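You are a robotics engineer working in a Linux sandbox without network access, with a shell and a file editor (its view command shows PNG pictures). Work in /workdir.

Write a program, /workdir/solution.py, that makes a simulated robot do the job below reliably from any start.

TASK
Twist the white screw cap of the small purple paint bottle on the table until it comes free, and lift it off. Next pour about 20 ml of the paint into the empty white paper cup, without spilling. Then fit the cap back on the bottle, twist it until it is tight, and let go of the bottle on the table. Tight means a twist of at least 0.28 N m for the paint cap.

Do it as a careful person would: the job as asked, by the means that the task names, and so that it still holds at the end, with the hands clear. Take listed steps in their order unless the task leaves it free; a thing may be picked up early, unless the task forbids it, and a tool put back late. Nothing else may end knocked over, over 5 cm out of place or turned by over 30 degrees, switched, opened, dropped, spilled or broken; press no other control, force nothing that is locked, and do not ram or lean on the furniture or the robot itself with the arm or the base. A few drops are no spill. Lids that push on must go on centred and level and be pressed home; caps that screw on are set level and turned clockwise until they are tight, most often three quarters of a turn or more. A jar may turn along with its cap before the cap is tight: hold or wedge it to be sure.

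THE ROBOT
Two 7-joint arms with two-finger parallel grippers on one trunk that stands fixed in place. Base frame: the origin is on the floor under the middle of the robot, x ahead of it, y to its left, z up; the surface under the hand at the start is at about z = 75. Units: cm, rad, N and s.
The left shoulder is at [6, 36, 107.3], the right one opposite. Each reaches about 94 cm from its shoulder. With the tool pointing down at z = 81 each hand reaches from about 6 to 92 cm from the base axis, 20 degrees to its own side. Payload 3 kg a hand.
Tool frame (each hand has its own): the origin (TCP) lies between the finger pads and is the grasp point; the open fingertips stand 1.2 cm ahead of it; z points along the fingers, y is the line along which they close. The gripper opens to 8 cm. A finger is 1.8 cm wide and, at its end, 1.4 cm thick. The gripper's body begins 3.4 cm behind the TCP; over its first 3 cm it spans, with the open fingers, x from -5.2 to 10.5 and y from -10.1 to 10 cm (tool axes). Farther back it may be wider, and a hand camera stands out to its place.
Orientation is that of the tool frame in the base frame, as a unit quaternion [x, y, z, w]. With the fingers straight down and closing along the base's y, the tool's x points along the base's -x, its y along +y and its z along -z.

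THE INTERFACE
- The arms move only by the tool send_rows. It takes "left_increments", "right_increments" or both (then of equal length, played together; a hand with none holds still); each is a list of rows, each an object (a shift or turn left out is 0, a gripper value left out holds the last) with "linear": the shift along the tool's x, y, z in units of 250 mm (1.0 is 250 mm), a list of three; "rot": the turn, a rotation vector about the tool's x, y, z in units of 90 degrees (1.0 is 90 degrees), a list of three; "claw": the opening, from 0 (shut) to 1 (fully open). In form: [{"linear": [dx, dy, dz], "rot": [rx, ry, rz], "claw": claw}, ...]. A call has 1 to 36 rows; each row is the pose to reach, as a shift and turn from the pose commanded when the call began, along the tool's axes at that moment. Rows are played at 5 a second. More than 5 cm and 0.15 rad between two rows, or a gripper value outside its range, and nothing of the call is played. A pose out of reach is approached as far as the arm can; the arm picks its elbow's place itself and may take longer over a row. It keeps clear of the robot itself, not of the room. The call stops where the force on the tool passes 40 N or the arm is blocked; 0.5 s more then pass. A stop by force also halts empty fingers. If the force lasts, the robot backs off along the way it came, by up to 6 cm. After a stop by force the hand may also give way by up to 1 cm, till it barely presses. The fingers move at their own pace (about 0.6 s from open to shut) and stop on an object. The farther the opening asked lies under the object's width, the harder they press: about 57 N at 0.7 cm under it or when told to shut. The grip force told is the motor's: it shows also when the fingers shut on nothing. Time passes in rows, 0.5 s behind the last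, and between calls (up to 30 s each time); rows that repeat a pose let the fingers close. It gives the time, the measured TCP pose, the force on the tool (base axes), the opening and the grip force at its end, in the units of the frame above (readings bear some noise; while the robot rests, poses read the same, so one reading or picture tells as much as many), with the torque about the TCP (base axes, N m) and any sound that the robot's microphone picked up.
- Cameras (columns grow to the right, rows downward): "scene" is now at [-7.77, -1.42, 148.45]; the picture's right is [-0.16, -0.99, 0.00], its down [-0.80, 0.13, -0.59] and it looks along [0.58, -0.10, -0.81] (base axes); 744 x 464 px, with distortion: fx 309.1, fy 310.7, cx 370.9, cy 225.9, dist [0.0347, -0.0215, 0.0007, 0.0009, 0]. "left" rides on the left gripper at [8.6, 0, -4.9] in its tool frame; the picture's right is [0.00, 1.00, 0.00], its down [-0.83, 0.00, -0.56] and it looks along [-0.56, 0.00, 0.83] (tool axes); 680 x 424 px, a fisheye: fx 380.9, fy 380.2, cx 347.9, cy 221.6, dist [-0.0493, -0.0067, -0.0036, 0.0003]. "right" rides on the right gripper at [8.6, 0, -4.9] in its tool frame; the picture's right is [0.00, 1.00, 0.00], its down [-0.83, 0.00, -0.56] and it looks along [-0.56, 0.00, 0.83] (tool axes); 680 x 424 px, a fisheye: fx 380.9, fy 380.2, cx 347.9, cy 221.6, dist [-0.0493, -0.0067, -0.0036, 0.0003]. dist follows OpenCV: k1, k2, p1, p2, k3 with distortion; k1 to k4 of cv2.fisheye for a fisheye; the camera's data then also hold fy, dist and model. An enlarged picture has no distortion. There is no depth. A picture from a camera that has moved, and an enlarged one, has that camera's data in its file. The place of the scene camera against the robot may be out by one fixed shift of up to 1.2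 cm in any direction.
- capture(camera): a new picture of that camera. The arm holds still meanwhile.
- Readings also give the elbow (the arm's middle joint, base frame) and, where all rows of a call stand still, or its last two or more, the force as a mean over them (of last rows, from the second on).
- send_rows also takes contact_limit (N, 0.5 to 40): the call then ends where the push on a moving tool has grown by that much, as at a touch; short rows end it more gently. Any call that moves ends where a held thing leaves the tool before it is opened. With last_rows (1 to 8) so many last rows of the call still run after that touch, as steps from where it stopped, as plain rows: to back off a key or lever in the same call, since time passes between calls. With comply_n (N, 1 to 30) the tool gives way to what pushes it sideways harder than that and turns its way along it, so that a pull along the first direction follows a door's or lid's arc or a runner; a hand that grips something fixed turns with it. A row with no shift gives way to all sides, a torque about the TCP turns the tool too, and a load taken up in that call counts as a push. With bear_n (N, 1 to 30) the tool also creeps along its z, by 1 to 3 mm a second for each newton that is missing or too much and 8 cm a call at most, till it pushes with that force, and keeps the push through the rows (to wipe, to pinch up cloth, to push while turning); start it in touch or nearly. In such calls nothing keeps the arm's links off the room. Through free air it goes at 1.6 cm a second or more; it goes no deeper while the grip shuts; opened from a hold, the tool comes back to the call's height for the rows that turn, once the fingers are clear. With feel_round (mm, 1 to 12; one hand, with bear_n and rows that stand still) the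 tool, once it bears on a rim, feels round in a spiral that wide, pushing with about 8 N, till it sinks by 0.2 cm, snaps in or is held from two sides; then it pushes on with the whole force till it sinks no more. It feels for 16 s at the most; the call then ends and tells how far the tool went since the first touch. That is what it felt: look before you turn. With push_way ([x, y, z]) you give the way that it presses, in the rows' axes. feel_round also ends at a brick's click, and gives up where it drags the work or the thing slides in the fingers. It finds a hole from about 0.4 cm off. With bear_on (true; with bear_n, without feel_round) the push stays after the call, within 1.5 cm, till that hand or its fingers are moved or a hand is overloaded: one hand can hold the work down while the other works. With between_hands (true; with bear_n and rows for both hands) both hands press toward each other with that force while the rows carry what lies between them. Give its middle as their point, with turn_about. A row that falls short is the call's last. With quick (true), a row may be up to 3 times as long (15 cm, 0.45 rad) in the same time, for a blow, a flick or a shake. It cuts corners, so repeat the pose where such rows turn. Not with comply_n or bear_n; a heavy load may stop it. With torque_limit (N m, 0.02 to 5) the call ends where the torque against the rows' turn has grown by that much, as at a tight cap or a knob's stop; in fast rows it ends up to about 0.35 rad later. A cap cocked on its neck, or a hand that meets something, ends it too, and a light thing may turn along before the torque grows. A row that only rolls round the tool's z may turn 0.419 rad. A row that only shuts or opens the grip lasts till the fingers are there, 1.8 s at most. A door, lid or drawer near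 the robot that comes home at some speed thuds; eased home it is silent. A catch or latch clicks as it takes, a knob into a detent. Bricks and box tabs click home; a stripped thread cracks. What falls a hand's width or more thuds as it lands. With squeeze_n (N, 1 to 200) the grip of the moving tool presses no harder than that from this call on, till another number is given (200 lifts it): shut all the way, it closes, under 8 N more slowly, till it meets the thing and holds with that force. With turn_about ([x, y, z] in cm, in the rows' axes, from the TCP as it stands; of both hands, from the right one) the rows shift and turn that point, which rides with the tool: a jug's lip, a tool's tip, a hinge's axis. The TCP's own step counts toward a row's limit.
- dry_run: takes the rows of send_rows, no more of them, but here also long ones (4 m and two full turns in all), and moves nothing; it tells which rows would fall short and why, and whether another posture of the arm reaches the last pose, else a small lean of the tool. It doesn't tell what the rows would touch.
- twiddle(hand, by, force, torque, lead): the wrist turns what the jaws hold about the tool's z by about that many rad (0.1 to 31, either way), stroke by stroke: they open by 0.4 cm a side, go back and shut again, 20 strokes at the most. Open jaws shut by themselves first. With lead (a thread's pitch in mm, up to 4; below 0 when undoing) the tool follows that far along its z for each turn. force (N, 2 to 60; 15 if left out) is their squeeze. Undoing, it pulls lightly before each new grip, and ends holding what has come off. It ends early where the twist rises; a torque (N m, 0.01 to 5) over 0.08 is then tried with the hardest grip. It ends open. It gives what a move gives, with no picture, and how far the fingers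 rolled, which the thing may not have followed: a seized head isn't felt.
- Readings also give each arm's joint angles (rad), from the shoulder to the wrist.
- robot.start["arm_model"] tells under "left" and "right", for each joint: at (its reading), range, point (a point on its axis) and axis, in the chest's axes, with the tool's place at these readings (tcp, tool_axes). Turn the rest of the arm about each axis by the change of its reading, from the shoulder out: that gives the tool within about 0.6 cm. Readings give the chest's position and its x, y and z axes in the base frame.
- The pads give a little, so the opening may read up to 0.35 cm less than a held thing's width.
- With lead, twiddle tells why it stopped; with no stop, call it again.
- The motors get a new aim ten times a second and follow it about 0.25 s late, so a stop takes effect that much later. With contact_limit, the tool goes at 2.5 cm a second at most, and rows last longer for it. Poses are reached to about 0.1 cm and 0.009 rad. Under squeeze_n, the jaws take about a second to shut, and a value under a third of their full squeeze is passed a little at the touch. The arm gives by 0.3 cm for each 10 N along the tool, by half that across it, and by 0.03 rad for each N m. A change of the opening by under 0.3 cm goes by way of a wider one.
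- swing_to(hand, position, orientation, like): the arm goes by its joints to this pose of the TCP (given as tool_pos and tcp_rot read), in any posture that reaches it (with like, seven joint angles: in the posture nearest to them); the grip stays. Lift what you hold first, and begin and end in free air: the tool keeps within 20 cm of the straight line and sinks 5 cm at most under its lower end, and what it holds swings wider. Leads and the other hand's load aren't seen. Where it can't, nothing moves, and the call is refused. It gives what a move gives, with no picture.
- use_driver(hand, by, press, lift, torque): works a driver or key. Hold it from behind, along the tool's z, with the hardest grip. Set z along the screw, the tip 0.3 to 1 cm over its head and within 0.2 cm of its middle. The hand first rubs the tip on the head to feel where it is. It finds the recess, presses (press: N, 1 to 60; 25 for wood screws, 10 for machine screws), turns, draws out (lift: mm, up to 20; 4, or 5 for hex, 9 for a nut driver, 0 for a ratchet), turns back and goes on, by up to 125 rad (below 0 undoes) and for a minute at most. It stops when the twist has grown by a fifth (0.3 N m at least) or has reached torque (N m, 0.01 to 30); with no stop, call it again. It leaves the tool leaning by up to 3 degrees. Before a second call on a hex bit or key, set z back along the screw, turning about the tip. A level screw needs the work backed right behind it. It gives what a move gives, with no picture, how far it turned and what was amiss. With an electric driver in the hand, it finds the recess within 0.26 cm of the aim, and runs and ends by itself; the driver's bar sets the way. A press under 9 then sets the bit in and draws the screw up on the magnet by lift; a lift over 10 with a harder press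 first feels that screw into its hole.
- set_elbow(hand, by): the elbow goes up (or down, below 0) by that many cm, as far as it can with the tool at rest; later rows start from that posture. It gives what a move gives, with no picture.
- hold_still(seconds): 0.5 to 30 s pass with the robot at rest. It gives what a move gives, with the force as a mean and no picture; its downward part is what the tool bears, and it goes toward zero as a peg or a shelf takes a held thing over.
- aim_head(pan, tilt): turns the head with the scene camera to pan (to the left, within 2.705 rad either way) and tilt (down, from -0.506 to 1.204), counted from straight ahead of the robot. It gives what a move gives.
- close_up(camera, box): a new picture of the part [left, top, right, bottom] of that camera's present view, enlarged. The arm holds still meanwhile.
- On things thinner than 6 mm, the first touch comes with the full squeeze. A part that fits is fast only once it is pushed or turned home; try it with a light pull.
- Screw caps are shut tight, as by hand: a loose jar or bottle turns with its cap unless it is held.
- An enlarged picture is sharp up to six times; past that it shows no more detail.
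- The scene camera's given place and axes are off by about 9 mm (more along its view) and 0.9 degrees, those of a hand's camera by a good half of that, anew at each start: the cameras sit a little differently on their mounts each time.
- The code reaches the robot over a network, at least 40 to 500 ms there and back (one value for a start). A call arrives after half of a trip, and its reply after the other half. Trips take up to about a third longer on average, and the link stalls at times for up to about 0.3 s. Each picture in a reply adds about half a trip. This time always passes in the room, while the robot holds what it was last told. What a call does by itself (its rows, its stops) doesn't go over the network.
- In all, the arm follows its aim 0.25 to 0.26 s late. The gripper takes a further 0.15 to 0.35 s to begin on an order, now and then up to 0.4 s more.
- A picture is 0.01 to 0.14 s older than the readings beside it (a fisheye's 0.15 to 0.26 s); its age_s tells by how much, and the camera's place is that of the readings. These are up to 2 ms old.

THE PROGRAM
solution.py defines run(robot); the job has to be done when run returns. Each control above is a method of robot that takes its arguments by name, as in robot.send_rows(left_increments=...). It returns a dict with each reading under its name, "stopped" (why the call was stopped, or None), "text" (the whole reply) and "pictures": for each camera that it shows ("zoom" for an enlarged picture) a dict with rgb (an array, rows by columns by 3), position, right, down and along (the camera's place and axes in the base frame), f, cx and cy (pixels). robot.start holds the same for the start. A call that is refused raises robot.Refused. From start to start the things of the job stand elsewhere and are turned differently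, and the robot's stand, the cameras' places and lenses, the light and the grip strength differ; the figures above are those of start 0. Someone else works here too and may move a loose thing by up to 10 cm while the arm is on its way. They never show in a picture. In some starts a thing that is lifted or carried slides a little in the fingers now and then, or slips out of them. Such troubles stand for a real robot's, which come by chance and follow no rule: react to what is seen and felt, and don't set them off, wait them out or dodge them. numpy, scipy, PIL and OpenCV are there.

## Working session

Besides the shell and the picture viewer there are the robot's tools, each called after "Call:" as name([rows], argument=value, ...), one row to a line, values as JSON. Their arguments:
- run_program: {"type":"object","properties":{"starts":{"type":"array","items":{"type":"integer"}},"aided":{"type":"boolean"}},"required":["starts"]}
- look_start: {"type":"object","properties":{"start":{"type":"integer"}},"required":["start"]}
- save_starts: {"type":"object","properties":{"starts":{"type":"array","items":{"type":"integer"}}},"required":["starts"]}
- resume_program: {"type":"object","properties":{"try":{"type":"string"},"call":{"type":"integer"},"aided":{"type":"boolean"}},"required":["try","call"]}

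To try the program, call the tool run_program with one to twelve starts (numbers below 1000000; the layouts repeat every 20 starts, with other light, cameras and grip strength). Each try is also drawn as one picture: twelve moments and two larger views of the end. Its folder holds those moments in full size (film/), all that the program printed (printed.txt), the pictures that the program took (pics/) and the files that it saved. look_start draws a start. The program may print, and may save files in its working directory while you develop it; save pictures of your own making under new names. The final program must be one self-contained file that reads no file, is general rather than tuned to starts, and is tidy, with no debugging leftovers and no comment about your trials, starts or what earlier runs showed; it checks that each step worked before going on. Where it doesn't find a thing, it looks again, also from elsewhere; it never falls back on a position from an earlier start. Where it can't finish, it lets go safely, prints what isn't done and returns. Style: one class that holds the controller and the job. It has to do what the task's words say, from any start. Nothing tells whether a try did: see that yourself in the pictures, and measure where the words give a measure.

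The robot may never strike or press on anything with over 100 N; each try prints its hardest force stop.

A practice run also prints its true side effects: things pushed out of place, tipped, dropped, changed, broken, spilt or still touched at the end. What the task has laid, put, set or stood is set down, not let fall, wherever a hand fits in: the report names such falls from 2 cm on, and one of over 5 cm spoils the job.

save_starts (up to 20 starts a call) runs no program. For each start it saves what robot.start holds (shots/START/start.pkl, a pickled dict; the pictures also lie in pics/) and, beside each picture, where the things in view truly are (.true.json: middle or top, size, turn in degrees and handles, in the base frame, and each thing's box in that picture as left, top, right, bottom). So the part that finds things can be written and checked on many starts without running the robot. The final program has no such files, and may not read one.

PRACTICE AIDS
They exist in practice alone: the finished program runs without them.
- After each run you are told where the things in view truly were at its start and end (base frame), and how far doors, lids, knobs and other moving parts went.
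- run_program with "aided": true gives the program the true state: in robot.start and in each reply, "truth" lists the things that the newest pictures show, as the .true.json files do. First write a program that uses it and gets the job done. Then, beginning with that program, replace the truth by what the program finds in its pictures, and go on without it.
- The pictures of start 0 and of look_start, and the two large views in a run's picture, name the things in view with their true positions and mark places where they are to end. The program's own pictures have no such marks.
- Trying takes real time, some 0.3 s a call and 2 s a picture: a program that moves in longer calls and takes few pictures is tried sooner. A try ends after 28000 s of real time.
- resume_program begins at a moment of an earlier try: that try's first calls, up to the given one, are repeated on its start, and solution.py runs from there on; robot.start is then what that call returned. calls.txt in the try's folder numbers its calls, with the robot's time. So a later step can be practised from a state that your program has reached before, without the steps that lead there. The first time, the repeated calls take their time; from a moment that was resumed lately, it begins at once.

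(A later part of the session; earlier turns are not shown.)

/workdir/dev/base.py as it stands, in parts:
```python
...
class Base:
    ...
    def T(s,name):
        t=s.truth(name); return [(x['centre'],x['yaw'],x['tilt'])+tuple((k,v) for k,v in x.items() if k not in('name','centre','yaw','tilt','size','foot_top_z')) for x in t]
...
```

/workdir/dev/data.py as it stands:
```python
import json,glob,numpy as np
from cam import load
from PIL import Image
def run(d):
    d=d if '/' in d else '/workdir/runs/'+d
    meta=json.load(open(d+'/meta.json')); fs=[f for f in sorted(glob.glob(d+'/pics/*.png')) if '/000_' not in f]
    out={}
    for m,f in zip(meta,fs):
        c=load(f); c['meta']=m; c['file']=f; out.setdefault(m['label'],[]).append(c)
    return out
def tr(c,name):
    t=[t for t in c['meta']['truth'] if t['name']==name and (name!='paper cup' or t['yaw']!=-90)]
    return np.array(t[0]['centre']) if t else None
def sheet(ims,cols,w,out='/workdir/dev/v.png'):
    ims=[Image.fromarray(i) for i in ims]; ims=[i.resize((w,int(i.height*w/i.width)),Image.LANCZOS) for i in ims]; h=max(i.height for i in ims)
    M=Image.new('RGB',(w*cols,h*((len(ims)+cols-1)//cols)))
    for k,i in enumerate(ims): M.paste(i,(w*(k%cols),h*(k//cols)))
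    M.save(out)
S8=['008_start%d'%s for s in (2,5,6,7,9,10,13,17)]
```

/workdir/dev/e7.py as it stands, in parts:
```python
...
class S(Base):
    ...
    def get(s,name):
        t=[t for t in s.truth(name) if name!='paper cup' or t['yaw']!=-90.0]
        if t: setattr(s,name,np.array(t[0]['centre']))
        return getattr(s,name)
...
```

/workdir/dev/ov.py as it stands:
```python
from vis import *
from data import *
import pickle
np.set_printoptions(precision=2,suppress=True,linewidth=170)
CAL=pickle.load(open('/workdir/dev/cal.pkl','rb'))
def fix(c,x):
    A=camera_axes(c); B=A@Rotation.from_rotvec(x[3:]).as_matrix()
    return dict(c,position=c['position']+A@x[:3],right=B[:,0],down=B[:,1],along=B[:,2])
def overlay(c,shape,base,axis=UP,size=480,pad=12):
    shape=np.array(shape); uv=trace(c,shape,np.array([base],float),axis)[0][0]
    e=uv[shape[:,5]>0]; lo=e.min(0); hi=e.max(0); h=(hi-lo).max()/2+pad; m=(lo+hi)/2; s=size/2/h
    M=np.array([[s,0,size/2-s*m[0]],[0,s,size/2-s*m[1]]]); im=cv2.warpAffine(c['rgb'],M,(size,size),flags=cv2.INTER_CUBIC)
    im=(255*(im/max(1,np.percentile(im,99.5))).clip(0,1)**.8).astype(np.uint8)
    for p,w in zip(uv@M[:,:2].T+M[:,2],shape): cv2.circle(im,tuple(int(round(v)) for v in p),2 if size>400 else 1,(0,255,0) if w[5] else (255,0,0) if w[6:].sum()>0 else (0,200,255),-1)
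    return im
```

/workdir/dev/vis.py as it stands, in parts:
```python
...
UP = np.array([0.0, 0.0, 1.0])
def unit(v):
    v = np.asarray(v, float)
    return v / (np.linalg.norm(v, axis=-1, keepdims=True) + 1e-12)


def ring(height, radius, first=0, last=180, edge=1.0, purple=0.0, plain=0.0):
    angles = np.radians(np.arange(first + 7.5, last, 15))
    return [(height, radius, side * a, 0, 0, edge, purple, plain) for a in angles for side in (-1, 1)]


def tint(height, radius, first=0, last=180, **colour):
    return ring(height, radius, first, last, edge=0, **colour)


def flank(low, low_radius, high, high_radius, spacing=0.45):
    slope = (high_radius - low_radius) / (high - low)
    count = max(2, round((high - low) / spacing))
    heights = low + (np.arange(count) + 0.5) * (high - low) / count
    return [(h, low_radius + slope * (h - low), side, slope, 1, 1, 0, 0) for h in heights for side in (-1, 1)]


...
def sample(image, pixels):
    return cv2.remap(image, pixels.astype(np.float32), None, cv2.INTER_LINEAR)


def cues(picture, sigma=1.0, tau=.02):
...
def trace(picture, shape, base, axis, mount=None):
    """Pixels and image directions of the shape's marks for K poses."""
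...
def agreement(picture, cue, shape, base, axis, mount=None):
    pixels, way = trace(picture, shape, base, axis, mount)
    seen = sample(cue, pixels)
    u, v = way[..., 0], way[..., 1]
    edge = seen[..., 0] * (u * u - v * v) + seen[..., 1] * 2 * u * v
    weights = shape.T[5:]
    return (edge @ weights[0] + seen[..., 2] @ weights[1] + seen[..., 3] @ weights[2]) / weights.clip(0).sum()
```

```bash
cd /workdir/dev && cat >> vis.py <<'E'


BODY = (
    flank(0.1, 1.7, 6.4, 1.7) + flank(6.5, 1.68, 7.0, 1.53, 0.2)
    + [mark for height in (0.1, 0.6, 1.97, 3.18, 5.77) for mark in ring(height, 1.69, 0, 75)]
    + tint(2.6, 1.7, 0, 60, purple=1) + tint(6.3, 1.7, 0, 60, purple=1) + tint(7.0, 1.5, 0, 60, purple=1)
    + tint(4.5, 1.7, 0, 60, purple=-1) + tint(1.3, 1.7, 0, 60, purple=-1) + tint(6.4, 2.3, 75, 105, purple=-2)
)


def cap_marks(height):
    return (flank(height, 1.35, height + 1.4, 1.35, 0.3) + ring(height, 1.33, 0, 75) + ring(height + 1.46, 1.33))


CAPPED_BOTTLE = np.array(BODY + cap_marks(7.52) + tint(8.9, 0.7, purple=-0.5))
OPEN_BOTTLE = np.array(BODY + flank(8.0, 0.98, 8.6, 0.98, 0.2) + ring(8.73, 0.96))
CAP = np.array(cap_marks(0) + tint(1.46, 0.8, plain=0.7) + tint(0.7, 2.4, plain=-0.3))
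CUP = np.array(flank(0, 2.18, 6.5, 3.0) + ring(0, 2.22, 0, 75) + ring(6.93, 3.1, edge=2))


def search(picture, shape, places, step, axis=UP):
    distance = np.median(np.linalg.norm(places - picture["position"], axis=1))
    cue = cv2.GaussianBlur(cues(picture), (0, 0), max(0.8, 0.4 * step * picture["f"] / distance))
    return np.concatenate([agreement(picture, cue, shape, part, axis) for part in np.array_split(places, len(places) // 1500 + 1)])


def grid(centre, half, step):
    x, y = np.meshgrid(*(np.arange(-h, h + step / 2, step) for h in np.broadcast_to(half, 2)))
    return centre + np.stack([x, y, 0 * x], -1).reshape(-1, 3)


def fit(pictures, shape, place, spread, rounds=14, tau=.04, sig=1.):
    rng = np.random.default_rng(0)
    all_cues = [cues(p, sig, tau) for p in pictures]
    mean, cov = np.zeros(len(spread)), np.eye(len(spread))
    for blur in np.geomspace(6, 1, rounds):
        trials = rng.multivariate_normal(mean, cov, 50 * len(spread))
        poses = place(trials * spread)
        score = np.mean([agreement(p, cv2.GaussianBlur(c, (0, 0), blur), shape, *poses) for p, c in zip(pictures, all_cues)], 0)
        best = trials[np.argsort(0.001 * (trials**2).sum(1) - score)[: len(trials) // 8]] - mean
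        mean, cov = mean + best.mean(0), 0.25 * cov + 0.75 * best.T @ best / len(best)
    return mean * spread, score.max()
E
cat > t1.py <<'E'
from ov import *
import time
for d in S8:
    R=run(d); t0=time.time(); c=R['scene'][0]; b=tr(R['near'][0],'paint bottle')-[0,0,4.4]
    G=grid([62,0,75],(22,36),.6); s=search(c,CAPPED_BOTTLE,G,.6); p=G[s.argmax()]; s2=s[np.linalg.norm(G-p,axis=1)>5].max()
    o=f'{d} scene {p[:2]-b[:2]} {s.max():.2f} {s2:.2f} t{time.time()-t0:.1f}'; ps=[]
    for c in R['far']+R['near'][:3]:
        G=grid(p,12,.4); s=search(c,CAPPED_BOTTLE,G,.4); p=G[s.argmax()]; s2=s[np.linalg.norm(G-p,axis=1)>5].max(); o+=f' | {s.max():.2f} {s2:.2f}'; ps.append(p)
    p=np.mean(ps,0); print(o)
    for tau in (.03,.08):
        t0=time.time(); x,sc=fit(R['far']+R['near'][:3],CAPPED_BOTTLE,lambda t:(p+t[:,:2]@np.eye(3)[:2],UP,t[:,2:]),np.array([.5,.5,.4,.4,.8,.008,.008,.008]),20,tau)
        e=x[2:]-CAL[d]
        print('    ',tau,'pos',p[:2]+x[:2]-b[:2],'mount err',e[:3],np.degrees(e[3:]),'at tcp',e[:3]+np.cross(e[3:],[0,3,11]),round(sc,2),round(time.time()-t0,1))
E
python3 t1.py
```

```text
008_start2 scene [-0.9  0.7] 0.63 0.23 t0.3 | 0.73 0.11 | 0.56 0.10 | 0.48 0.16 | 0.52 0.11
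     0.03 pos [ 0.04 -0.03] mount err [-0.04 -0.08  0.05] [-0.08  0.13  0.06] at tcp [-0.02 -0.06  0.05] 0.82 1.1
     0.08 pos [ 0.04 -0.03] mount err [-0.04 -0.07  0.08] [-0.05  0.13  0.05] at tcp [-0.02 -0.07  0.08] 0.67 1.0
008_start5 scene [1.3 0. ] 0.61 0.19 t0.2 | 0.62 0.11 | 0.56 0.12 | 0.64 0.09 | 0.59 0.07
     0.03 pos [-0.04  0.02] mount err [ 0.02 -0.03 -0.  ] [-0.06 -0.08  0.38] at tcp [-0.01 -0.02 -0.01] 0.85 1.0
     0.08 pos [-0.04  0.02] mount err [ 0.02 -0.02  0.  ] [-0.03 -0.1   0.35] at tcp [-0.01 -0.02  0.  ] 0.71 1.0
008_start6 scene [0.3 1.5] 0.51 0.21 t0.2 | 0.62 0.21 | 0.53 0.13 | 0.57 0.12 | 0.69 0.12
     0.03 pos [-0.05 -0.01] mount err [ 0.02 -0.07 -0.05] [-0.1  -0.03  0.02] at tcp [ 0.01 -0.05 -0.05] 0.82 1.0
     0.08 pos [-0.05 -0.02] mount err [ 0.03 -0.05 -0.03] [-0.04 -0.08 -0.01] at tcp [ 0.02 -0.04 -0.04] 0.67 1.0
008_start7 scene [1.  1.1] 0.52 0.23 t0.2 | 0.66 0.13 | 0.42 0.12 | 0.54 0.12 | 0.52 0.14
     0.03 pos [-0.05 -0.05] mount err [0.07 0.02 0.03] [-0.02 -0.27  0.34] at tcp [0.   0.02 0.02] 0.76 1.0
     0.08 pos [-0.05 -0.05] mount err [0.08 0.03 0.04] [ 0.04 -0.29  0.3 ] at tcp [0.01 0.03 0.05] 0.61 1.0
008_start9 scene [ 2.3 -0.5] 0.47 0.22 t0.2 | 0.65 0.10 | 0.48 0.16 | 0.54 0.11 | 0.48 0.10
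     0.03 pos [-0.06  0.02] mount err [ 0.03 -0.03  0.03] [-0.02 -0.2   0.41] at tcp [-0.03 -0.03  0.03] 0.8 1.0
     0.08 pos [-0.06  0.02] mount err [ 0.03 -0.03  0.05] [ 0.   -0.19  0.39] at tcp [-0.03 -0.03  0.05] 0.65 1.0
008_start10 scene [-0.5 -1. ] 0.57 0.20 t0.2 | 0.68 0.13 | 0.56 0.15 | 0.53 0.11 | 0.55 0.19
     0.03 pos [0.06 0.05] mount err [ 0.03 -0.02 -0.07] [-0.04 -0.11  0.19] at tcp [ 0.   -0.01 -0.08] 0.81 1.0
     0.08 pos [0.06 0.05] mount err [ 0.03 -0.01 -0.04] [-0.   -0.11  0.2 ] at tcp [ 0.   -0.01 -0.04] 0.65 1.0
008_start13 scene [-3.  -0.8] 0.53 0.23 t0.2 | 0.70 0.07 | 0.51 0.10 | 0.62 0.11 | 0.57 0.12
     0.03 pos [-0.03 -0.05] mount err [0.03 0.08 0.02] [ 0.14 -0.13  0.36] at tcp [-0.01  0.05  0.02] 0.84 1.0
     0.08 pos [-0.03 -0.05] mount err [0.03 0.09 0.05] [ 0.19 -0.14  0.35] at tcp [-0.01  0.05  0.06] 0.7 1.0
008_start17 scene [0.5 0. ] 0.63 0.22 t0.2 | 0.66 0.13 | 0.71 0.12 | 0.63 0.15 | 0.52 0.16
     0.03 pos [-0.08  0.01] mount err [-0.07 -0.04  0.08] [ 0.02  0.15 -0.03] at tcp [-0.04 -0.04  0.08] 0.83 1.0
     0.08 pos [-0.07  0.01] mount err [-0.07 -0.02  0.09] [ 0.06  0.15 -0.04] at tcp [-0.04 -0.04  0.09] 0.68 1.0
```

```bash
cd /workdir/dev && cat > t2.py <<'E'
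from ov import *
import time,vis
WALL=np.array(tint(2,2.4,0,60,plain=1)+tint(4,2.7,0,60,plain=1)+tint(6,2.9,0,60,plain=1)+tint(6.9,2,plain=1))
S7=['007_start%d'%s for s in (4,8,11,16,17,19)]
for d in S8+S7:
    R=run(d); o=d[2:]+' '
    C=[tr(c,'paper cup') for v in R.values() for c in v if tr(c,'paper cup') is not None][0]; C[2]=75.3
    for c in R['scene']+R['far']+R.get('cup',[]):
        sc=c is R['scene'][0]
        if not sc and d in CAL: c=fix(c,CAL[d])
        G=grid([75,0,75.3],(25,55),.4) if sc else grid(C+[.1,.2,0],14,.4)
        w=search(c,WALL,G,.4); s=search(c,CUP,G,.4); near=np.linalg.norm(G-C,axis=1)<4.5
        i=np.argmax(s*near); far=np.linalg.norm(G-G[i],axis=1)>1.5; j=np.argmax(s*far); k=np.argmax(s*far*(w>.65))
        o+=f'| {np.linalg.norm(G[i]-C):.1f} {s[i]:.2f} w{w[i]:.2f} ; {s[j]:.2f} w{w[j]:.2f} ; {s[k]:.2f} w{w[k]:.2f} '
    print(o)
E
python3 t2.py
```

```text
8_start2 | 1.1 0.53 w0.93 ; 0.89 w0.63 ; 0.84 w0.70 | 0.2 0.62 w0.85 ; 0.33 w0.50 ; 0.22 w0.84 | 0.2 0.42 w0.88 ; 0.20 w0.93 ; 0.20 w0.93 | 0.2 0.42 w0.88 ; 0.17 w0.53 ; 0.14 w0.66 
8_start5 | 1.5 0.65 w0.91 ; 0.76 w0.74 ; 0.76 w0.74 | 0.4 0.58 w0.93 ; 0.65 w0.66 ; 0.65 w0.66 | 0.2 0.51 w0.92 ; 0.55 w0.75 ; 0.55 w0.75 | 0.2 0.51 w0.93 ; 0.60 w0.72 ; 0.60 w0.72 
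8_start6 | 1.8 0.60 w0.91 ; 0.62 w0.77 ; 0.62 w0.77 | 0.4 0.68 w0.87 ; 0.31 w0.72 ; 0.31 w0.72 | 0.2 0.53 w0.86 ; 0.67 w0.85 ; 0.67 w0.85 | 0.2 0.51 w0.86 ; 0.55 w0.75 ; 0.55 w0.75 
8_start7 | 1.6 0.64 w0.94 ; 0.83 w0.70 ; 0.83 w0.70 | 0.4 0.72 w0.67 ; 0.43 w0.76 ; 0.43 w0.76 | 0.2 0.51 w0.75 ; 0.50 w0.67 ; 0.50 w0.67 | 0.2 0.50 w0.73 ; 0.27 w0.81 ; 0.27 w0.81 
8_start9 | 2.4 0.60 w0.92 ; 0.77 w0.76 ; 0.77 w0.76 | 0.2 0.64 w0.87 ; 0.82 w0.78 ; 0.82 w0.78 | 0.2 0.52 w0.93 ; 0.55 w0.89 ; 0.55 w0.89 | 0.2 0.50 w0.92 ; 0.64 w0.88 ; 0.64 w0.88 
8_start10 | 1.4 0.65 w0.93 ; 0.83 w0.72 ; 0.83 w0.72 | 0.2 0.43 w0.74 ; 0.26 w0.89 ; 0.26 w0.89 | 0.2 0.54 w0.93 ; 0.65 w0.85 ; 0.65 w0.85 | 0.2 0.54 w0.93 ; 0.64 w0.82 ; 0.64 w0.82 
8_start13 | 4.4 0.50 w0.90 ; 0.72 w0.74 ; 0.72 w0.74 | 0.4 0.45 w0.78 ; 0.35 w0.61 ; 0.21 w0.73 | 0.2 0.56 w0.84 ; 0.28 w0.32 ; 0.21 w0.80 | 0.2 0.50 w0.84 ; 0.19 w0.86 ; 0.19 w0.86 
8_start17 | 0.6 0.61 w0.83 ; 0.87 w0.57 ; 0.79 w0.85 | 0.2 0.58 w0.89 ; 0.24 w0.84 ; 0.24 w0.84 | 0.2 0.47 w0.88 ; 0.18 w0.41 ; 0.18 w0.89 | 0.2 0.43 w0.88 ; 0.17 w0.90 ; 0.17 w0.90 
7_start4 | 1.8 0.64 w0.86 ; 0.91 w0.81 ; 0.91 w0.81 | 0.2 0.33 w0.49 ; 0.18 w0.98 ; 0.18 w0.98 | 0.4 0.56 w0.91 ; 0.28 w0.65 ; 0.27 w0.65 
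7_start8 | 3.4 0.69 w0.94 ; 0.79 w0.67 ; 0.79 w0.67 | 1.1 0.47 w0.72 ; 0.45 w0.70 ; 0.45 w0.70 | 0.4 0.47 w0.93 ; 0.48 w0.62 ; 0.41 w0.69 
7_start11 | 0.4 0.67 w0.92 ; 0.84 w0.71 ; 0.84 w0.71 | 0.2 0.62 w0.87 ; 0.56 w0.76 ; 0.56 w0.76 | 0.4 0.50 w0.91 ; 0.69 w0.77 ; 0.69 w0.77 
7_start16 | 2.0 0.66 w0.90 ; 0.63 w0.79 ; 0.63 w0.79 | 0.7 0.69 w0.88 ; 0.84 w0.77 ; 0.84 w0.77 | 1.0 0.53 w0.85 ; 0.50 w0.73 ; 0.50 w0.73 
7_start17 | 0.6 0.61 w0.82 ; 0.86 w0.58 ; 0.79 w0.85 | 0.5 0.68 w0.89 ; 0.29 w0.89 ; 0.29 w0.89 
7_start19 | 1.3 0.63 w0.94 ; 0.81 w0.69 ; 0.81 w0.69 | 0.2 0.68 w0.86 ; 0.20 w0.99 ; 0.20 w0.99 | 0.4 0.44 w0.91 ; 0.26 w0.64 ; 0.16 w0.91 
```

```bash
cd /workdir/dev && cat > t2.py <<'E'
from ov import *
import time,vis
WALL=np.array(tint(2,2.4,0,60)+tint(4,2.7,0,60)+tint(6.9,2)+tint(6.9,1))
S7=['007_start%d'%s for s in (4,8,11,16,17,19)]
rows={}
for d in S8+S7:
    R=run(d)
    C=[tr(c,'paper cup') for v in R.values() for c in v if tr(c,'paper cup') is not None][0]; C[2]=75.3
    for c in R['scene']+R['far']+R.get('cup',[]):
        sc=c is R['scene'][0]
        if not sc and d in CAL: c=fix(c,CAL[d])
        G=grid([75,0,75.3],(25,55),.5) if sc else grid(C+[.1,.2,0],20,.5)
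        s=search(c,CUP,G,.5)
        while s.max()>.27:
            i=s.argmax(); col=np.median(sample(c['rgb'],trace(c,WALL,G[i][None],UP)[0])[0],0)+6.; l=np.log(col)
            k='white' if np.linalg.norm(G[i]-C)<4.6 else 'other'
            rows.setdefault((k,c['meta']['label']),[]).append((round(float(s[i]),2),round(col.mean()/np.percentile(c['rgb'].mean(2),90),2),round(l[0]-l[1],2),round(l[1]-l[2],2)))
            s[np.linalg.norm(G-G[i],axis=1)<5]=0
for k,v in rows.items():
    v=np.array(v); print(k,len(v))
    if k[0]=='white': print(v.min(0),v.max(0))
    else: print(' '.join(str(x) for x in v[v[:,1]>.36]))
E
python3 t2.py
```

```text
('other', 'scene') 117
[ 0.85  1.02  0.26 -0.07] [ 0.46  1.37 -0.02  0.01] [ 0.39  1.62 -0.03  0.01] [0.31 0.9  0.1  0.49] [0.31 0.48 0.26 0.62] [ 0.31  1.68 -0.02  0.  ] [0.31 0.9  0.22 0.15] [ 0.53  0.7  -0.18  0.09] [0.42 1.28 0.   0.03] [0.32 0.91 0.12 0.5 ] [ 0.28  0.72  0.24 -0.19] [0.27 0.49 0.29 0.61] [ 0.53  0.37 -0.3  -0.09] [ 0.46  1.29 -0.02  0.01] [0.32 0.9  0.17 0.08] [0.3  0.9  0.12 0.5 ] [0.3  0.48 0.28 0.65] [0.29 1.12 0.27 0.09] [ 0.28  1.49 -0.03 -0.01] [0.27 0.67 0.28 0.65] [ 0.55  0.96  0.28 -0.07] [ 0.44  1.28 -0.02  0.01] [ 0.36  1.51 -0.02  0.01] [0.35 0.89 0.12 0.51] [0.32 0.9  0.21 0.11] [0.3  0.67 0.27 0.62] [0.3  0.48 0.27 0.61] [0.43 1.33 0.01 0.03] [0.32 0.89 0.13 0.47] [0.3  0.47 0.3  0.62] [ 0.77  0.37 -0.26 -0.14] [0.46 1.24 0.01 0.01] [ 0.35  1.48 -0.    0.01] [0.33 0.9  0.12 0.47] [0.31 0.48 0.29 0.6 ] [0.28 0.86 0.22 0.1 ] [0.27 0.66 0.29 0.61] [ 0.53  0.78 -0.06  0.08] [ 0.5   0.99  0.23 -0.07] [ 0.46  1.34 -0.05  0.03] [ 0.32  1.53 -0.06  0.03] [0.32 0.91 0.07 0.51] [0.28 0.48 0.23 0.68] [ 0.83  0.97  0.34 -0.06] [0.47 1.26 0.06 0.03] [0.34 1.55 0.04 0.02] [0.32 0.89 0.22 0.59] [0.29 0.49 0.37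 0.69] [0.29 0.9  0.26 0.13] [0.28 0.68 0.35 0.67] [ 0.81  0.69 -0.13  0.09] [ 0.8   0.37 -0.23 -0.11] [0.46 1.29 0.04 0.05] [0.32 0.91 0.17 0.49] [0.29 0.38 0.46 0.22] [0.29 0.44 0.32 0.66] [0.29 0.49 0.33 0.61] [ 0.76  0.37 -0.33 -0.14] [0.49 0.68 0.33 0.12] [ 0.45  1.28 -0.03  0.03] [ 0.33  1.5  -0.02  0.03] [0.31 0.89 0.16 0.12] [0.31 0.89 0.08 0.47] [0.29 0.47 0.23 0.58] [ 0.44  1.23 -0.02  0.02] [ 0.4   1.47 -0.03  0.02] [0.33 0.88 0.1  0.48] [0.31 0.48 0.27 0.6 ] [0.31 0.91 0.1  0.1 ] [0.28 0.68 0.27 0.63] [ 0.58  0.37 -0.28 -0.08] [ 0.48  1.24 -0.01  0.03] [ 0.47  0.63 -0.1   0.17] [0.45 0.58 0.41 0.19] [0.31 0.92 0.23 0.12] [0.31 0.91 0.12 0.53] [0.3  0.49 0.28 0.66] [0.29 0.68 0.28 0.67] [ 0.83  0.97  0.34 -0.06] [0.47 1.24 0.05 0.03] [0.34 1.53 0.04 0.03] [0.32 0.89 0.22 0.6 ] [0.29 0.88 0.26 0.14] [0.28 0.49 0.36 0.69] [0.28 0.68 0.35 0.67] [ 0.78  0.37 -0.29 -0.15] [ 0.45  1.32 -0.01 -0.  ] [ 0.41  1.53 -0.01 -0.  ] [0.32 0.48 0.27 0.58] [0.3  0.93 0.18 0.1 ] [0.29 0.88 0.13 0.48]
('white', 'scene') 13
[ 0.51  0.74 -0.04  0.04] [0.63 0.8  0.06 0.1 ]
('other', 'far') 30
[ 0.34  1.07  0.01 -0.04] [ 0.3   0.62  0.18 -0.08] [ 0.64  0.38 -0.33 -0.12] [0.29 0.62 0.26 0.42] [ 0.39  0.38 -0.05  0.01] [0.39 1.27 0.09 0.08] [0.35 0.64 0.31 0.25] [0.34 0.66 0.38 0.67] [0.28 0.68 0.37 0.66] [ 0.27  0.6   0.28 -0.13] [ 0.36  0.58  0.24 -0.25] [0.31 0.79 0.06 0.06] [ 0.3   1.08  0.11 -0.03] [0.32 0.97 0.11 0.49] [0.32 0.58 0.22 0.37] [0.28 0.55 0.28 0.64] [0.35 0.99 0.08 0.41] [0.39 0.56 0.29 0.03]
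('white', 'far') 14
[ 0.31  0.42 -0.07  0.02] [0.65 0.85 0.12 0.19]
('other', 'cup') 34
[ 0.65  0.38 -0.21 -0.12] [0.33 0.46 0.26 0.48] [0.33 0.44 0.27 0.52] [0.47 1.21 0.09 0.08] [0.27 1.02 0.1  0.09] [0.47 1.17 0.09 0.08] [0.28 1.   0.1  0.09] [ 0.51  0.64 -0.04  0.  ] [ 0.58  0.4  -0.02 -0.06] [ 0.67  0.37 -0.17 -0.11] [ 0.49  0.46 -0.09  0.04] [ 0.29  1.02 -0.03  0.03] [0.3  0.96 0.   0.05]
('white', 'cup') 21
[ 0.36  0.6  -0.09  0.  ] [0.51 0.88 0.12 0.17]
```

```bash
cd /workdir/dev && cat > t2.py <<'E'
from ov import *
import time,vis
WALL=np.array([m for h in (3.5,4.5,5.5,6.3) for m in tint(h,2.2+.12*h,105,180)])
S7=['007_start%d'%s for s in (4,8,11,16,17,19)]
rows={}; ims=[]
for d in S8+S7:
    R=run(d)
    C=[tr(c,'paper cup') for v in R.values() for c in v if tr(c,'paper cup') is not None][0]; C[2]=75.3
    for c in R['scene']+R.get('cup',[])[:1]:
        sc=c is R['scene'][0]
        if not sc and d in CAL: c=fix(c,CAL[d])
        G=grid([75,0,75.3],(25,55),.5) if sc else grid(C+[.1,.2,0],20,.5)
        s=search(c,CUP,G,.5)
        while s.max()>.3:
            i=s.argmax(); x,f=fit([c],CUP,lambda t:(G[i]+t,UP),np.array([.3,.3,.1]),8,.02)
            col=np.median(sample(c['rgb'],trace(c,WALL,G[i][None]+x,UP)[0])[0],0)+6.; l=np.log(col)
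            k='white' if np.linalg.norm(G[i]-C)<5 else 'other'
            v=(s[i],f,col.mean()/np.percentile(c['rgb'].mean(2),90),l[0]-l[1],l[1]-l[2])
            rows.setdefault((k,c['meta']['label']),[]).append(v)
            if k=='other' and f>.45 and v[2]>.4 and abs(v[3])<.2: ims.append(overlay(c,CUP,G[i]+x,size=200))
            s[np.linalg.norm(G-G[i],axis=1)<5]=0
for k,v in rows.items():
    v=np.array(v); print(k,len(v))
    if k[0]=='white': print(v.min(0),v.max(0))
    else: print(' '.join(str(x) for x in v[(v[:,2]>.36)&(v[:,1]>.42)]))
sheet(ims[:24],8,200)
E
python3 t2.py
```

```text
('other', 'scene') 86
[ 0.85  0.92  1.08  0.25 -0.07] [ 0.46  0.51  1.31 -0.02  0.03] [ 0.39  0.45  1.5  -0.03  0.01] [ 0.74  0.89  0.36 -0.27 -0.13] [ 0.53  0.61  0.66 -0.1   0.09] [0.42 0.49 1.2  0.01 0.04] [ 0.46  0.53  1.23 -0.03  0.  ] [ 0.75  0.88  0.36 -0.29 -0.13] [ 0.55  0.59  1.    0.28 -0.07] [ 0.44  0.54  1.21 -0.02  0.01] [0.43 0.51 1.32 0.02 0.03] [ 0.77  0.86  0.36 -0.25 -0.14] [ 0.46  0.52  1.22 -0.01  0.01] [ 0.5   0.58  1.03  0.24 -0.07] [ 0.46  0.52  1.32 -0.06  0.03] [ 0.83  0.93  1.03  0.33 -0.07] [0.47 0.52 1.25 0.05 0.03] [ 0.81  0.92  0.7  -0.14  0.09] [0.46 0.51 1.26 0.05 0.05] [ 0.49  0.56  0.99  0.27 -0.04] [ 0.45  0.53  1.28 -0.02  0.02] [ 0.44  0.47  1.23 -0.03  0.03] [ 0.4   0.45  1.42 -0.03  0.02] [ 0.58  0.68  0.36 -0.24 -0.08] [ 0.48  0.56  1.22 -0.01  0.03] [ 0.47  0.51  0.63 -0.16  0.15] [ 0.83  0.93  1.01  0.33 -0.07] [0.47 0.53 1.27 0.05 0.03] [ 0.78  0.88  0.36 -0.28 -0.14] [ 0.45  0.51  1.32 -0.01 -0.01] [ 0.41  0.47  1.43 -0.    0.  ]
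('white', 'scene') 14
[ 0.51  0.65  0.73 -0.07  0.04] [0.63 0.76 0.8  0.06 0.11]
('other', 'cup') 19
[ 0.6   0.8   0.36 -0.23 -0.08] [0.47 0.52 1.23 0.09 0.08] [ 0.51  0.64  0.36 -0.24 -0.12]
('white', 'cup') 13
[ 0.36  0.63  0.68 -0.09  0.02] [0.51 0.77 0.89 0.09 0.14]
```

View /workdir/dev/v.png

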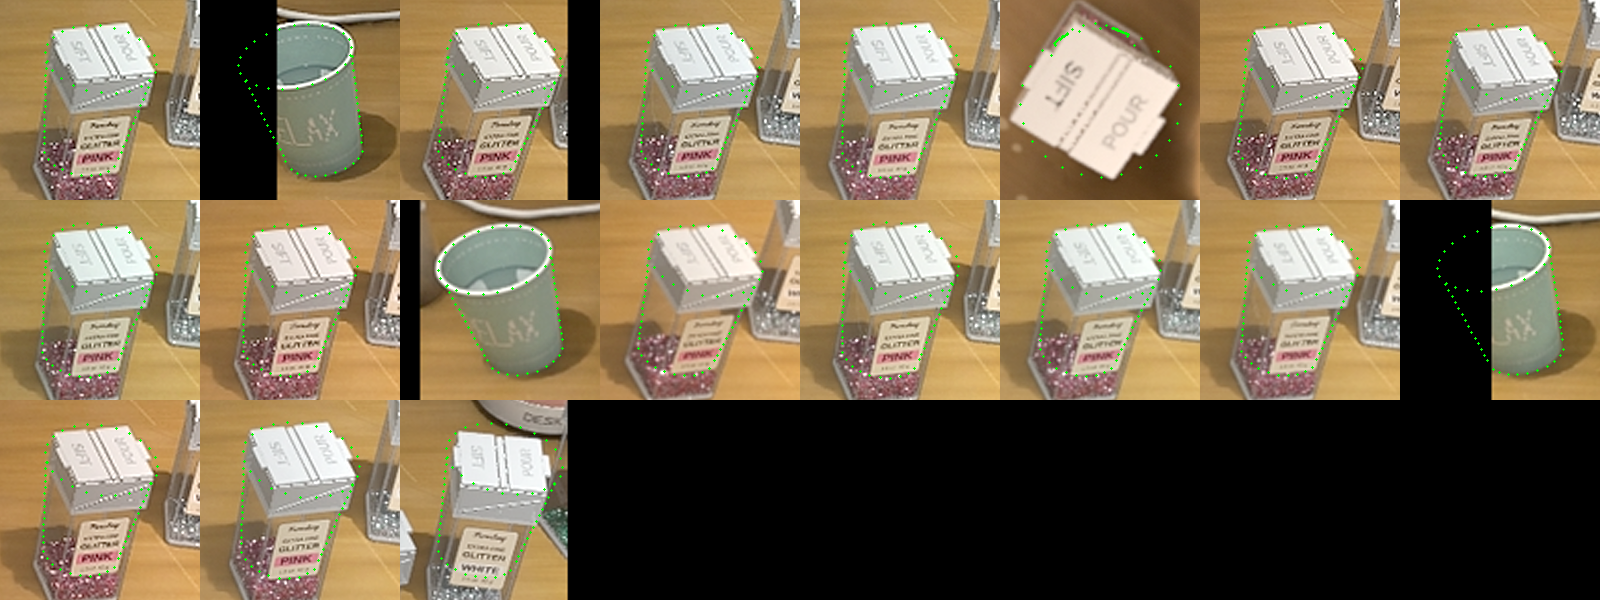

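```bash
cd /workdir/dev && cat > t3.py <<'E'
from ov import *
import time
rng=np.random.default_rng(1)
def tool(c,h): m=c['meta']; return np.array(m[h+'_tool_pos']),Rotation.from_quat(m[h+'_tcp_rot']).as_matrix()
def held(cs,shape,h,anchor,axis,height,spread,**kw):
    p,R=tool(cs[0],h)
    def place(t):
        a=unit(axis+np.cross(t[:,3:],axis)); return p+(anchor+t[:,:3]-height*a)@R.T,a@R.T
    x,s=fit(cs,shape,place,np.array(spread),**kw); b,a=place(x[None]); return anchor+x[:3],np.degrees(x[3:]),s,b[0],a[0]
ims=[]
for d in S8:
    R=run(d); R={k:[fix(c,CAL[d]) for c in v] for k,v in R.items()}; print(d)
    o='  cap'
    for c in R['capdown']+R['capfar']+R['capnear']:
        k=tr(c,'paint cap'); k[2]=74.9
        G=grid(k+[.1,.13,0],20,.3); s=search(c,CAP,G,.3); p=G[s.argmax()]; s2=s[np.linalg.norm(G-p,axis=1)>3].max()
        x,f=fit([c],CAP,lambda t:(p+t,UP),np.array([.2,.2,.01])); o+=f' | {s.max():.2f} {s2:.2f} {(p+x-k)[:2]} {f:.2f}'
    print(o); o='  inhand'
    for c in R['mouth']:
        p,Q=tool(c,'right'); t=Q.T@(tr(c,'paint cap')-p); a,w,s,b,ax=held([c],CAP,'right',np.array([0,0,.7])+rng.normal(size=3)*[.2,0,.3],-UP,.88,[.3,.03,.4,.01,.06,1e-3]); o+=f' | {a-t} {w[1]:.1f} {s:.2f}'
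        if c is R['mouth'][0]: ims.append(overlay(c,CAP,b,ax,200))
    print(o); o='  mouth'
    for cs in (R['mouth'][:1],R['mouth'][:2],R['mouth']):
        c=cs[0]; p,Q=tool(c,'left'); t=Q.T@(tr(c,'paint bottle')+[0,0,4.33]-p)
        a,w,s,b,ax=held(cs,OPEN_BOTTLE,'left',np.array([-4.7,0,0])+rng.normal(size=3)*[.5,0,.3],np.array([-1.,0,0]),8.73,[.7,.1,.4,1e-3,.06,.02],rounds=16); o+=f' | {a-t} {w[1:]} {s:.2f}'
        if len(cs)==1: ims.append(overlay(c,OPEN_BOTTLE,b,ax,200))
    print(o); o='  lifted'
    for c in R['lifted']+R['lifted2']:
        p,Q=tool(c,'right'); t=Q.T@(tr(c,'paint cap')-p); a,w,s,b,ax=held([c],CAPPED_BOTTLE,'right',np.array([0,0,.6])+rng.normal(size=3)*[.2,0,.3],-UP,8.4,[.3,.03,.4,.01,.06,1e-3]); o+=f' | {a-t} {w[1]:.1f} {s:.2f}'
    o+='  t62'
    for c in R['t50']+R['t62']:
        p,Q=tool(c,'left'); t=Q.T@(tr(c,'paint bottle')-p)-[4.33,0,0]
        a,w,s,b,ax=held([c],OPEN_BOTTLE,'left',np.array([-4.7,0,0])+rng.normal(size=3)*[.5,0,.3],np.array([-1.,0,0]),8.73,[.7,.1,.4,1e-3,.03,.02],rounds=16); o+=f' | {a-t} {s:.2f}'
    print(o)
sheet(ims,8,200)
E
python3 t3.py
```

```text
008_start2
  cap | 0.78 0.42 [ 0.05 -0.  ] 0.86 | 0.81 0.36 [-0.07 -0.03] 0.81 | 0.52 0.32 [0.07 0.01] 0.76 | 0.38 0.31 [19.04  6.21] 0.37
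  inhand | [-0.2  -0.05  0.05] 3.9 0.44 | [-0.07  0.06  0.06] 3.9 0.46 | [-0.45  0.04  0.3 ] 7.9 0.41
  mouth | [-0.09  0.06  0.06] [0.06 0.14] 0.71 | [-0.12  0.06  0.08] [-0.07 -0.07] 0.61 | [-0.11  0.06  0.07] [-0.25 -0.12] 0.61
  lifted | [-0.21 -0.   -0.03] 0.8 0.66 | [-0.21 -0.04  0.04] 1.1 0.61  t62 | [ 0.35 -0.18  0.02] 0.53 | [-0.06 -0.03  0.1 ] 0.62
008_start5
  cap | 0.86 0.37 [-0.08 -0.01] 0.87 | 0.77 0.34 [-0.13  0.02] 0.80 | 0.67 0.34 [-0.06  0.01] 0.77 | 0.57 0.39 [-0.12  0.  ] 0.66
  inhand | [-0.14  0.09  0.04] 2.3 0.48 | [-0.07 -0.05  0.04] 2.4 0.49 | [-0.22  0.02  0.14] 1.0 0.52
  mouth | [ 0.26 -0.05 -0.16] [-0.78  0.26] 0.79 | [ 0.08 -0.04 -0.02] [-0.2   0.13] 0.68 | [ 0.04 -0.03  0.  ] [-0.05 -0.1 ] 0.65
  lifted | [-0.09 -0.05  0.08] 0.5 0.73 | [-0.08 -0.06  0.05] 0.9 0.71  t62 | [ 0.48 -0.21  0.1 ] 0.48 | [-0.39  0.03  0.09] 0.69
008_start6
  cap | 0.86 0.42 [-0.02 -0.04] 0.87 | 0.84 0.39 [-0.09 -0.04] 0.83 | 0.61 0.33 [ 0.01 -0.  ] 0.76 | 0.49 0.35 [-0.01 -0.05] 0.64
  inhand | [-0.28  0.11  0.09] 1.5 0.51 | [-0.23  0.04  0.11] 2.2 0.53 | [-0.27 -0.07  0.05] 0.7 0.54
  mouth | [ 0.04 -0.07 -0.15] [-0.52  0.05] 0.81 | [-0.1  -0.07 -0.04] [-0.09  0.01] 0.71 | [-0.12 -0.07 -0.03] [-0.27  0.09] 0.68
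  lifted | [-0.26 -0.06  0.2 ] 1.0 0.68 | [-0.23 -0.07  0.12] 0.8 0.68  t62 | [-0.01 -0.09  0.13] 0.75 | [-0.2  -0.04  0.06] 0.67
008_start7
  cap | 0.84 0.37 [-0.08 -0.1 ] 0.84 | 0.80 0.33 [-0.11 -0.05] 0.80 | 0.64 0.33 [-0.04 -0.14] 0.77 | 0.53 0.34 [-0.06 -0.14] 0.68
  inhand | [-0.07  0.02  0.07] 1.4 0.50 | [-0.19  0.02  0.08] 1.1 0.51 | [-0.28 -0.07  0.14] 1.1 0.57
  mouth | [0.07 0.01 0.03] [-0.03 -0.01] 0.70 | [0.05 0.01 0.05] [-0.   -0.01] 0.63 | [ 0.05 -0.01  0.05] [-0.03 -0.01] 0.63
  lifted | [-0.13 -0.09  0.14] 0.6 0.68 | [-0.11  0.01  0.12] 1.1 0.65  t62 | [ 0.31 -0.23  0.11] 0.53 | [-0.17 -0.11  0.13] 0.71
008_start9
  cap | 0.83 0.36 [-0.08  0.05] 0.86 | 0.79 0.21 [-0.11  0.05] 0.85 | 0.61 0.32 [-0.05  0.06] 0.79 | 0.51 0.34 [-0.1   0.04] 0.62
  inhand | [-0.1   0.05  0.03] 1.8 0.48 | [-0.11  0.   -0.02] 2.3 0.50 | [-0.15 -0.04  0.05] 1.5 0.47
  mouth | [ 0.01 -0.06  0.02] [ 0.86 -0.11] 0.76 | [-0.02 -0.05  0.04] [ 0.83 -0.22] 0.69 | [-0.01 -0.07  0.03] [ 0.76 -0.11] 0.71
  lifted | [-0.11 -0.02 -0.03] 0.8 0.69 | [-0.01  0.02 -0.03] 0.6 0.62  t62 | [ 0.52 -0.16 -0.07] 0.37 | [ 0.27 -0.3   0.18] 0.43
008_start10
  cap | 0.79 0.42 [0.03 0.09] 0.87 | 0.78 0.23 [0.01 0.07] 0.85 | 0.57 0.31 [0.06 0.01] 0.81 | 0.43 0.37 [0.03 0.04] 0.65
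  inhand | [-0.21 -0.11  0.17] 1.9 0.54 | [-0.11 -0.06  0.18] 1.6 0.52 | [-0.09 -0.02  0.12] 0.6 0.54
  mouth | [ 0.11 -0.02 -0.1 ] [0.13 0.47] 0.75 | [ 0.01  0.   -0.03] [0.18 0.1 ] 0.68 | [ 0.03 -0.01 -0.04] [-0.02  0.14] 0.70
  lifted | [-0.16  0.04  0.2 ] 1.0 0.75 | [-0.24  0.07  0.08] 0.8 0.65  t62 | [ 0.86 -0.24  0.01] 0.49 | [ 0.   -0.09  0.26] 0.57
008_start13
  cap | 0.84 0.41 [-0.03 -0.08] 0.86 | 0.82 0.33 [-0.08 -0.01] 0.83 | 0.58 0.29 [-0.01 -0.11] 0.74 | 0.41 0.37 [-0.   -0.16] 0.63
  inhand | [-0.05  0.08  0.08] 1.2 0.57 | [0.03 0.05 0.03] 1.3 0.56 | [-0.1  -0.    0.02] 1.1 0.54
  mouth | [ 0.1  -0.04  0.03] [0.34 0.41] 0.76 | [ 0.11 -0.04  0.03] [0.25 0.34] 0.66 | [ 0.09 -0.01  0.04] [0.3  0.08] 0.66
  lifted | [-0.04  0.03  0.09] 0.4 0.72 | [-0.09 -0.08  0.03] 0.4 0.73  t62 | [ 0.42 -0.11  0.1 ] 0.43 | [ 0.12 -0.16  0.29] 0.44
008_start17
  cap | 0.86 0.40 [-0.13  0.14] 0.86 | 0.77 0.36 [-0.26  0.04] 0.83 | 0.68 0.34 [-0.12  0.03] 0.78 | 0.58 0.34 [-0.14  0.05] 0.69
  inhand | [-0.21  0.14  0.07] 1.3 0.55 | [-0.2  -0.01 -0.04] 2.3 0.55 | [-0.27  0.02  0.11] 0.4 0.56
  mouth | [ 0.12 -0.13 -0.19] [-0.28  0.07] 0.79 | [-0.07 -0.13 -0.03] [ 0.29 -0.1 ] 0.69 | [-0.06 -0.09 -0.03] [ 0.13 -0.24] 0.68
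  lifted | [-0.12 -0.04  0.1 ] 0.6 0.73 | [-0.06 -0.05  0.06] 0.8 0.70  t62 | [-0.43 -0.18  0.2 ] 0.64 | [-0.23 -0.05  0.06] 0.73
```

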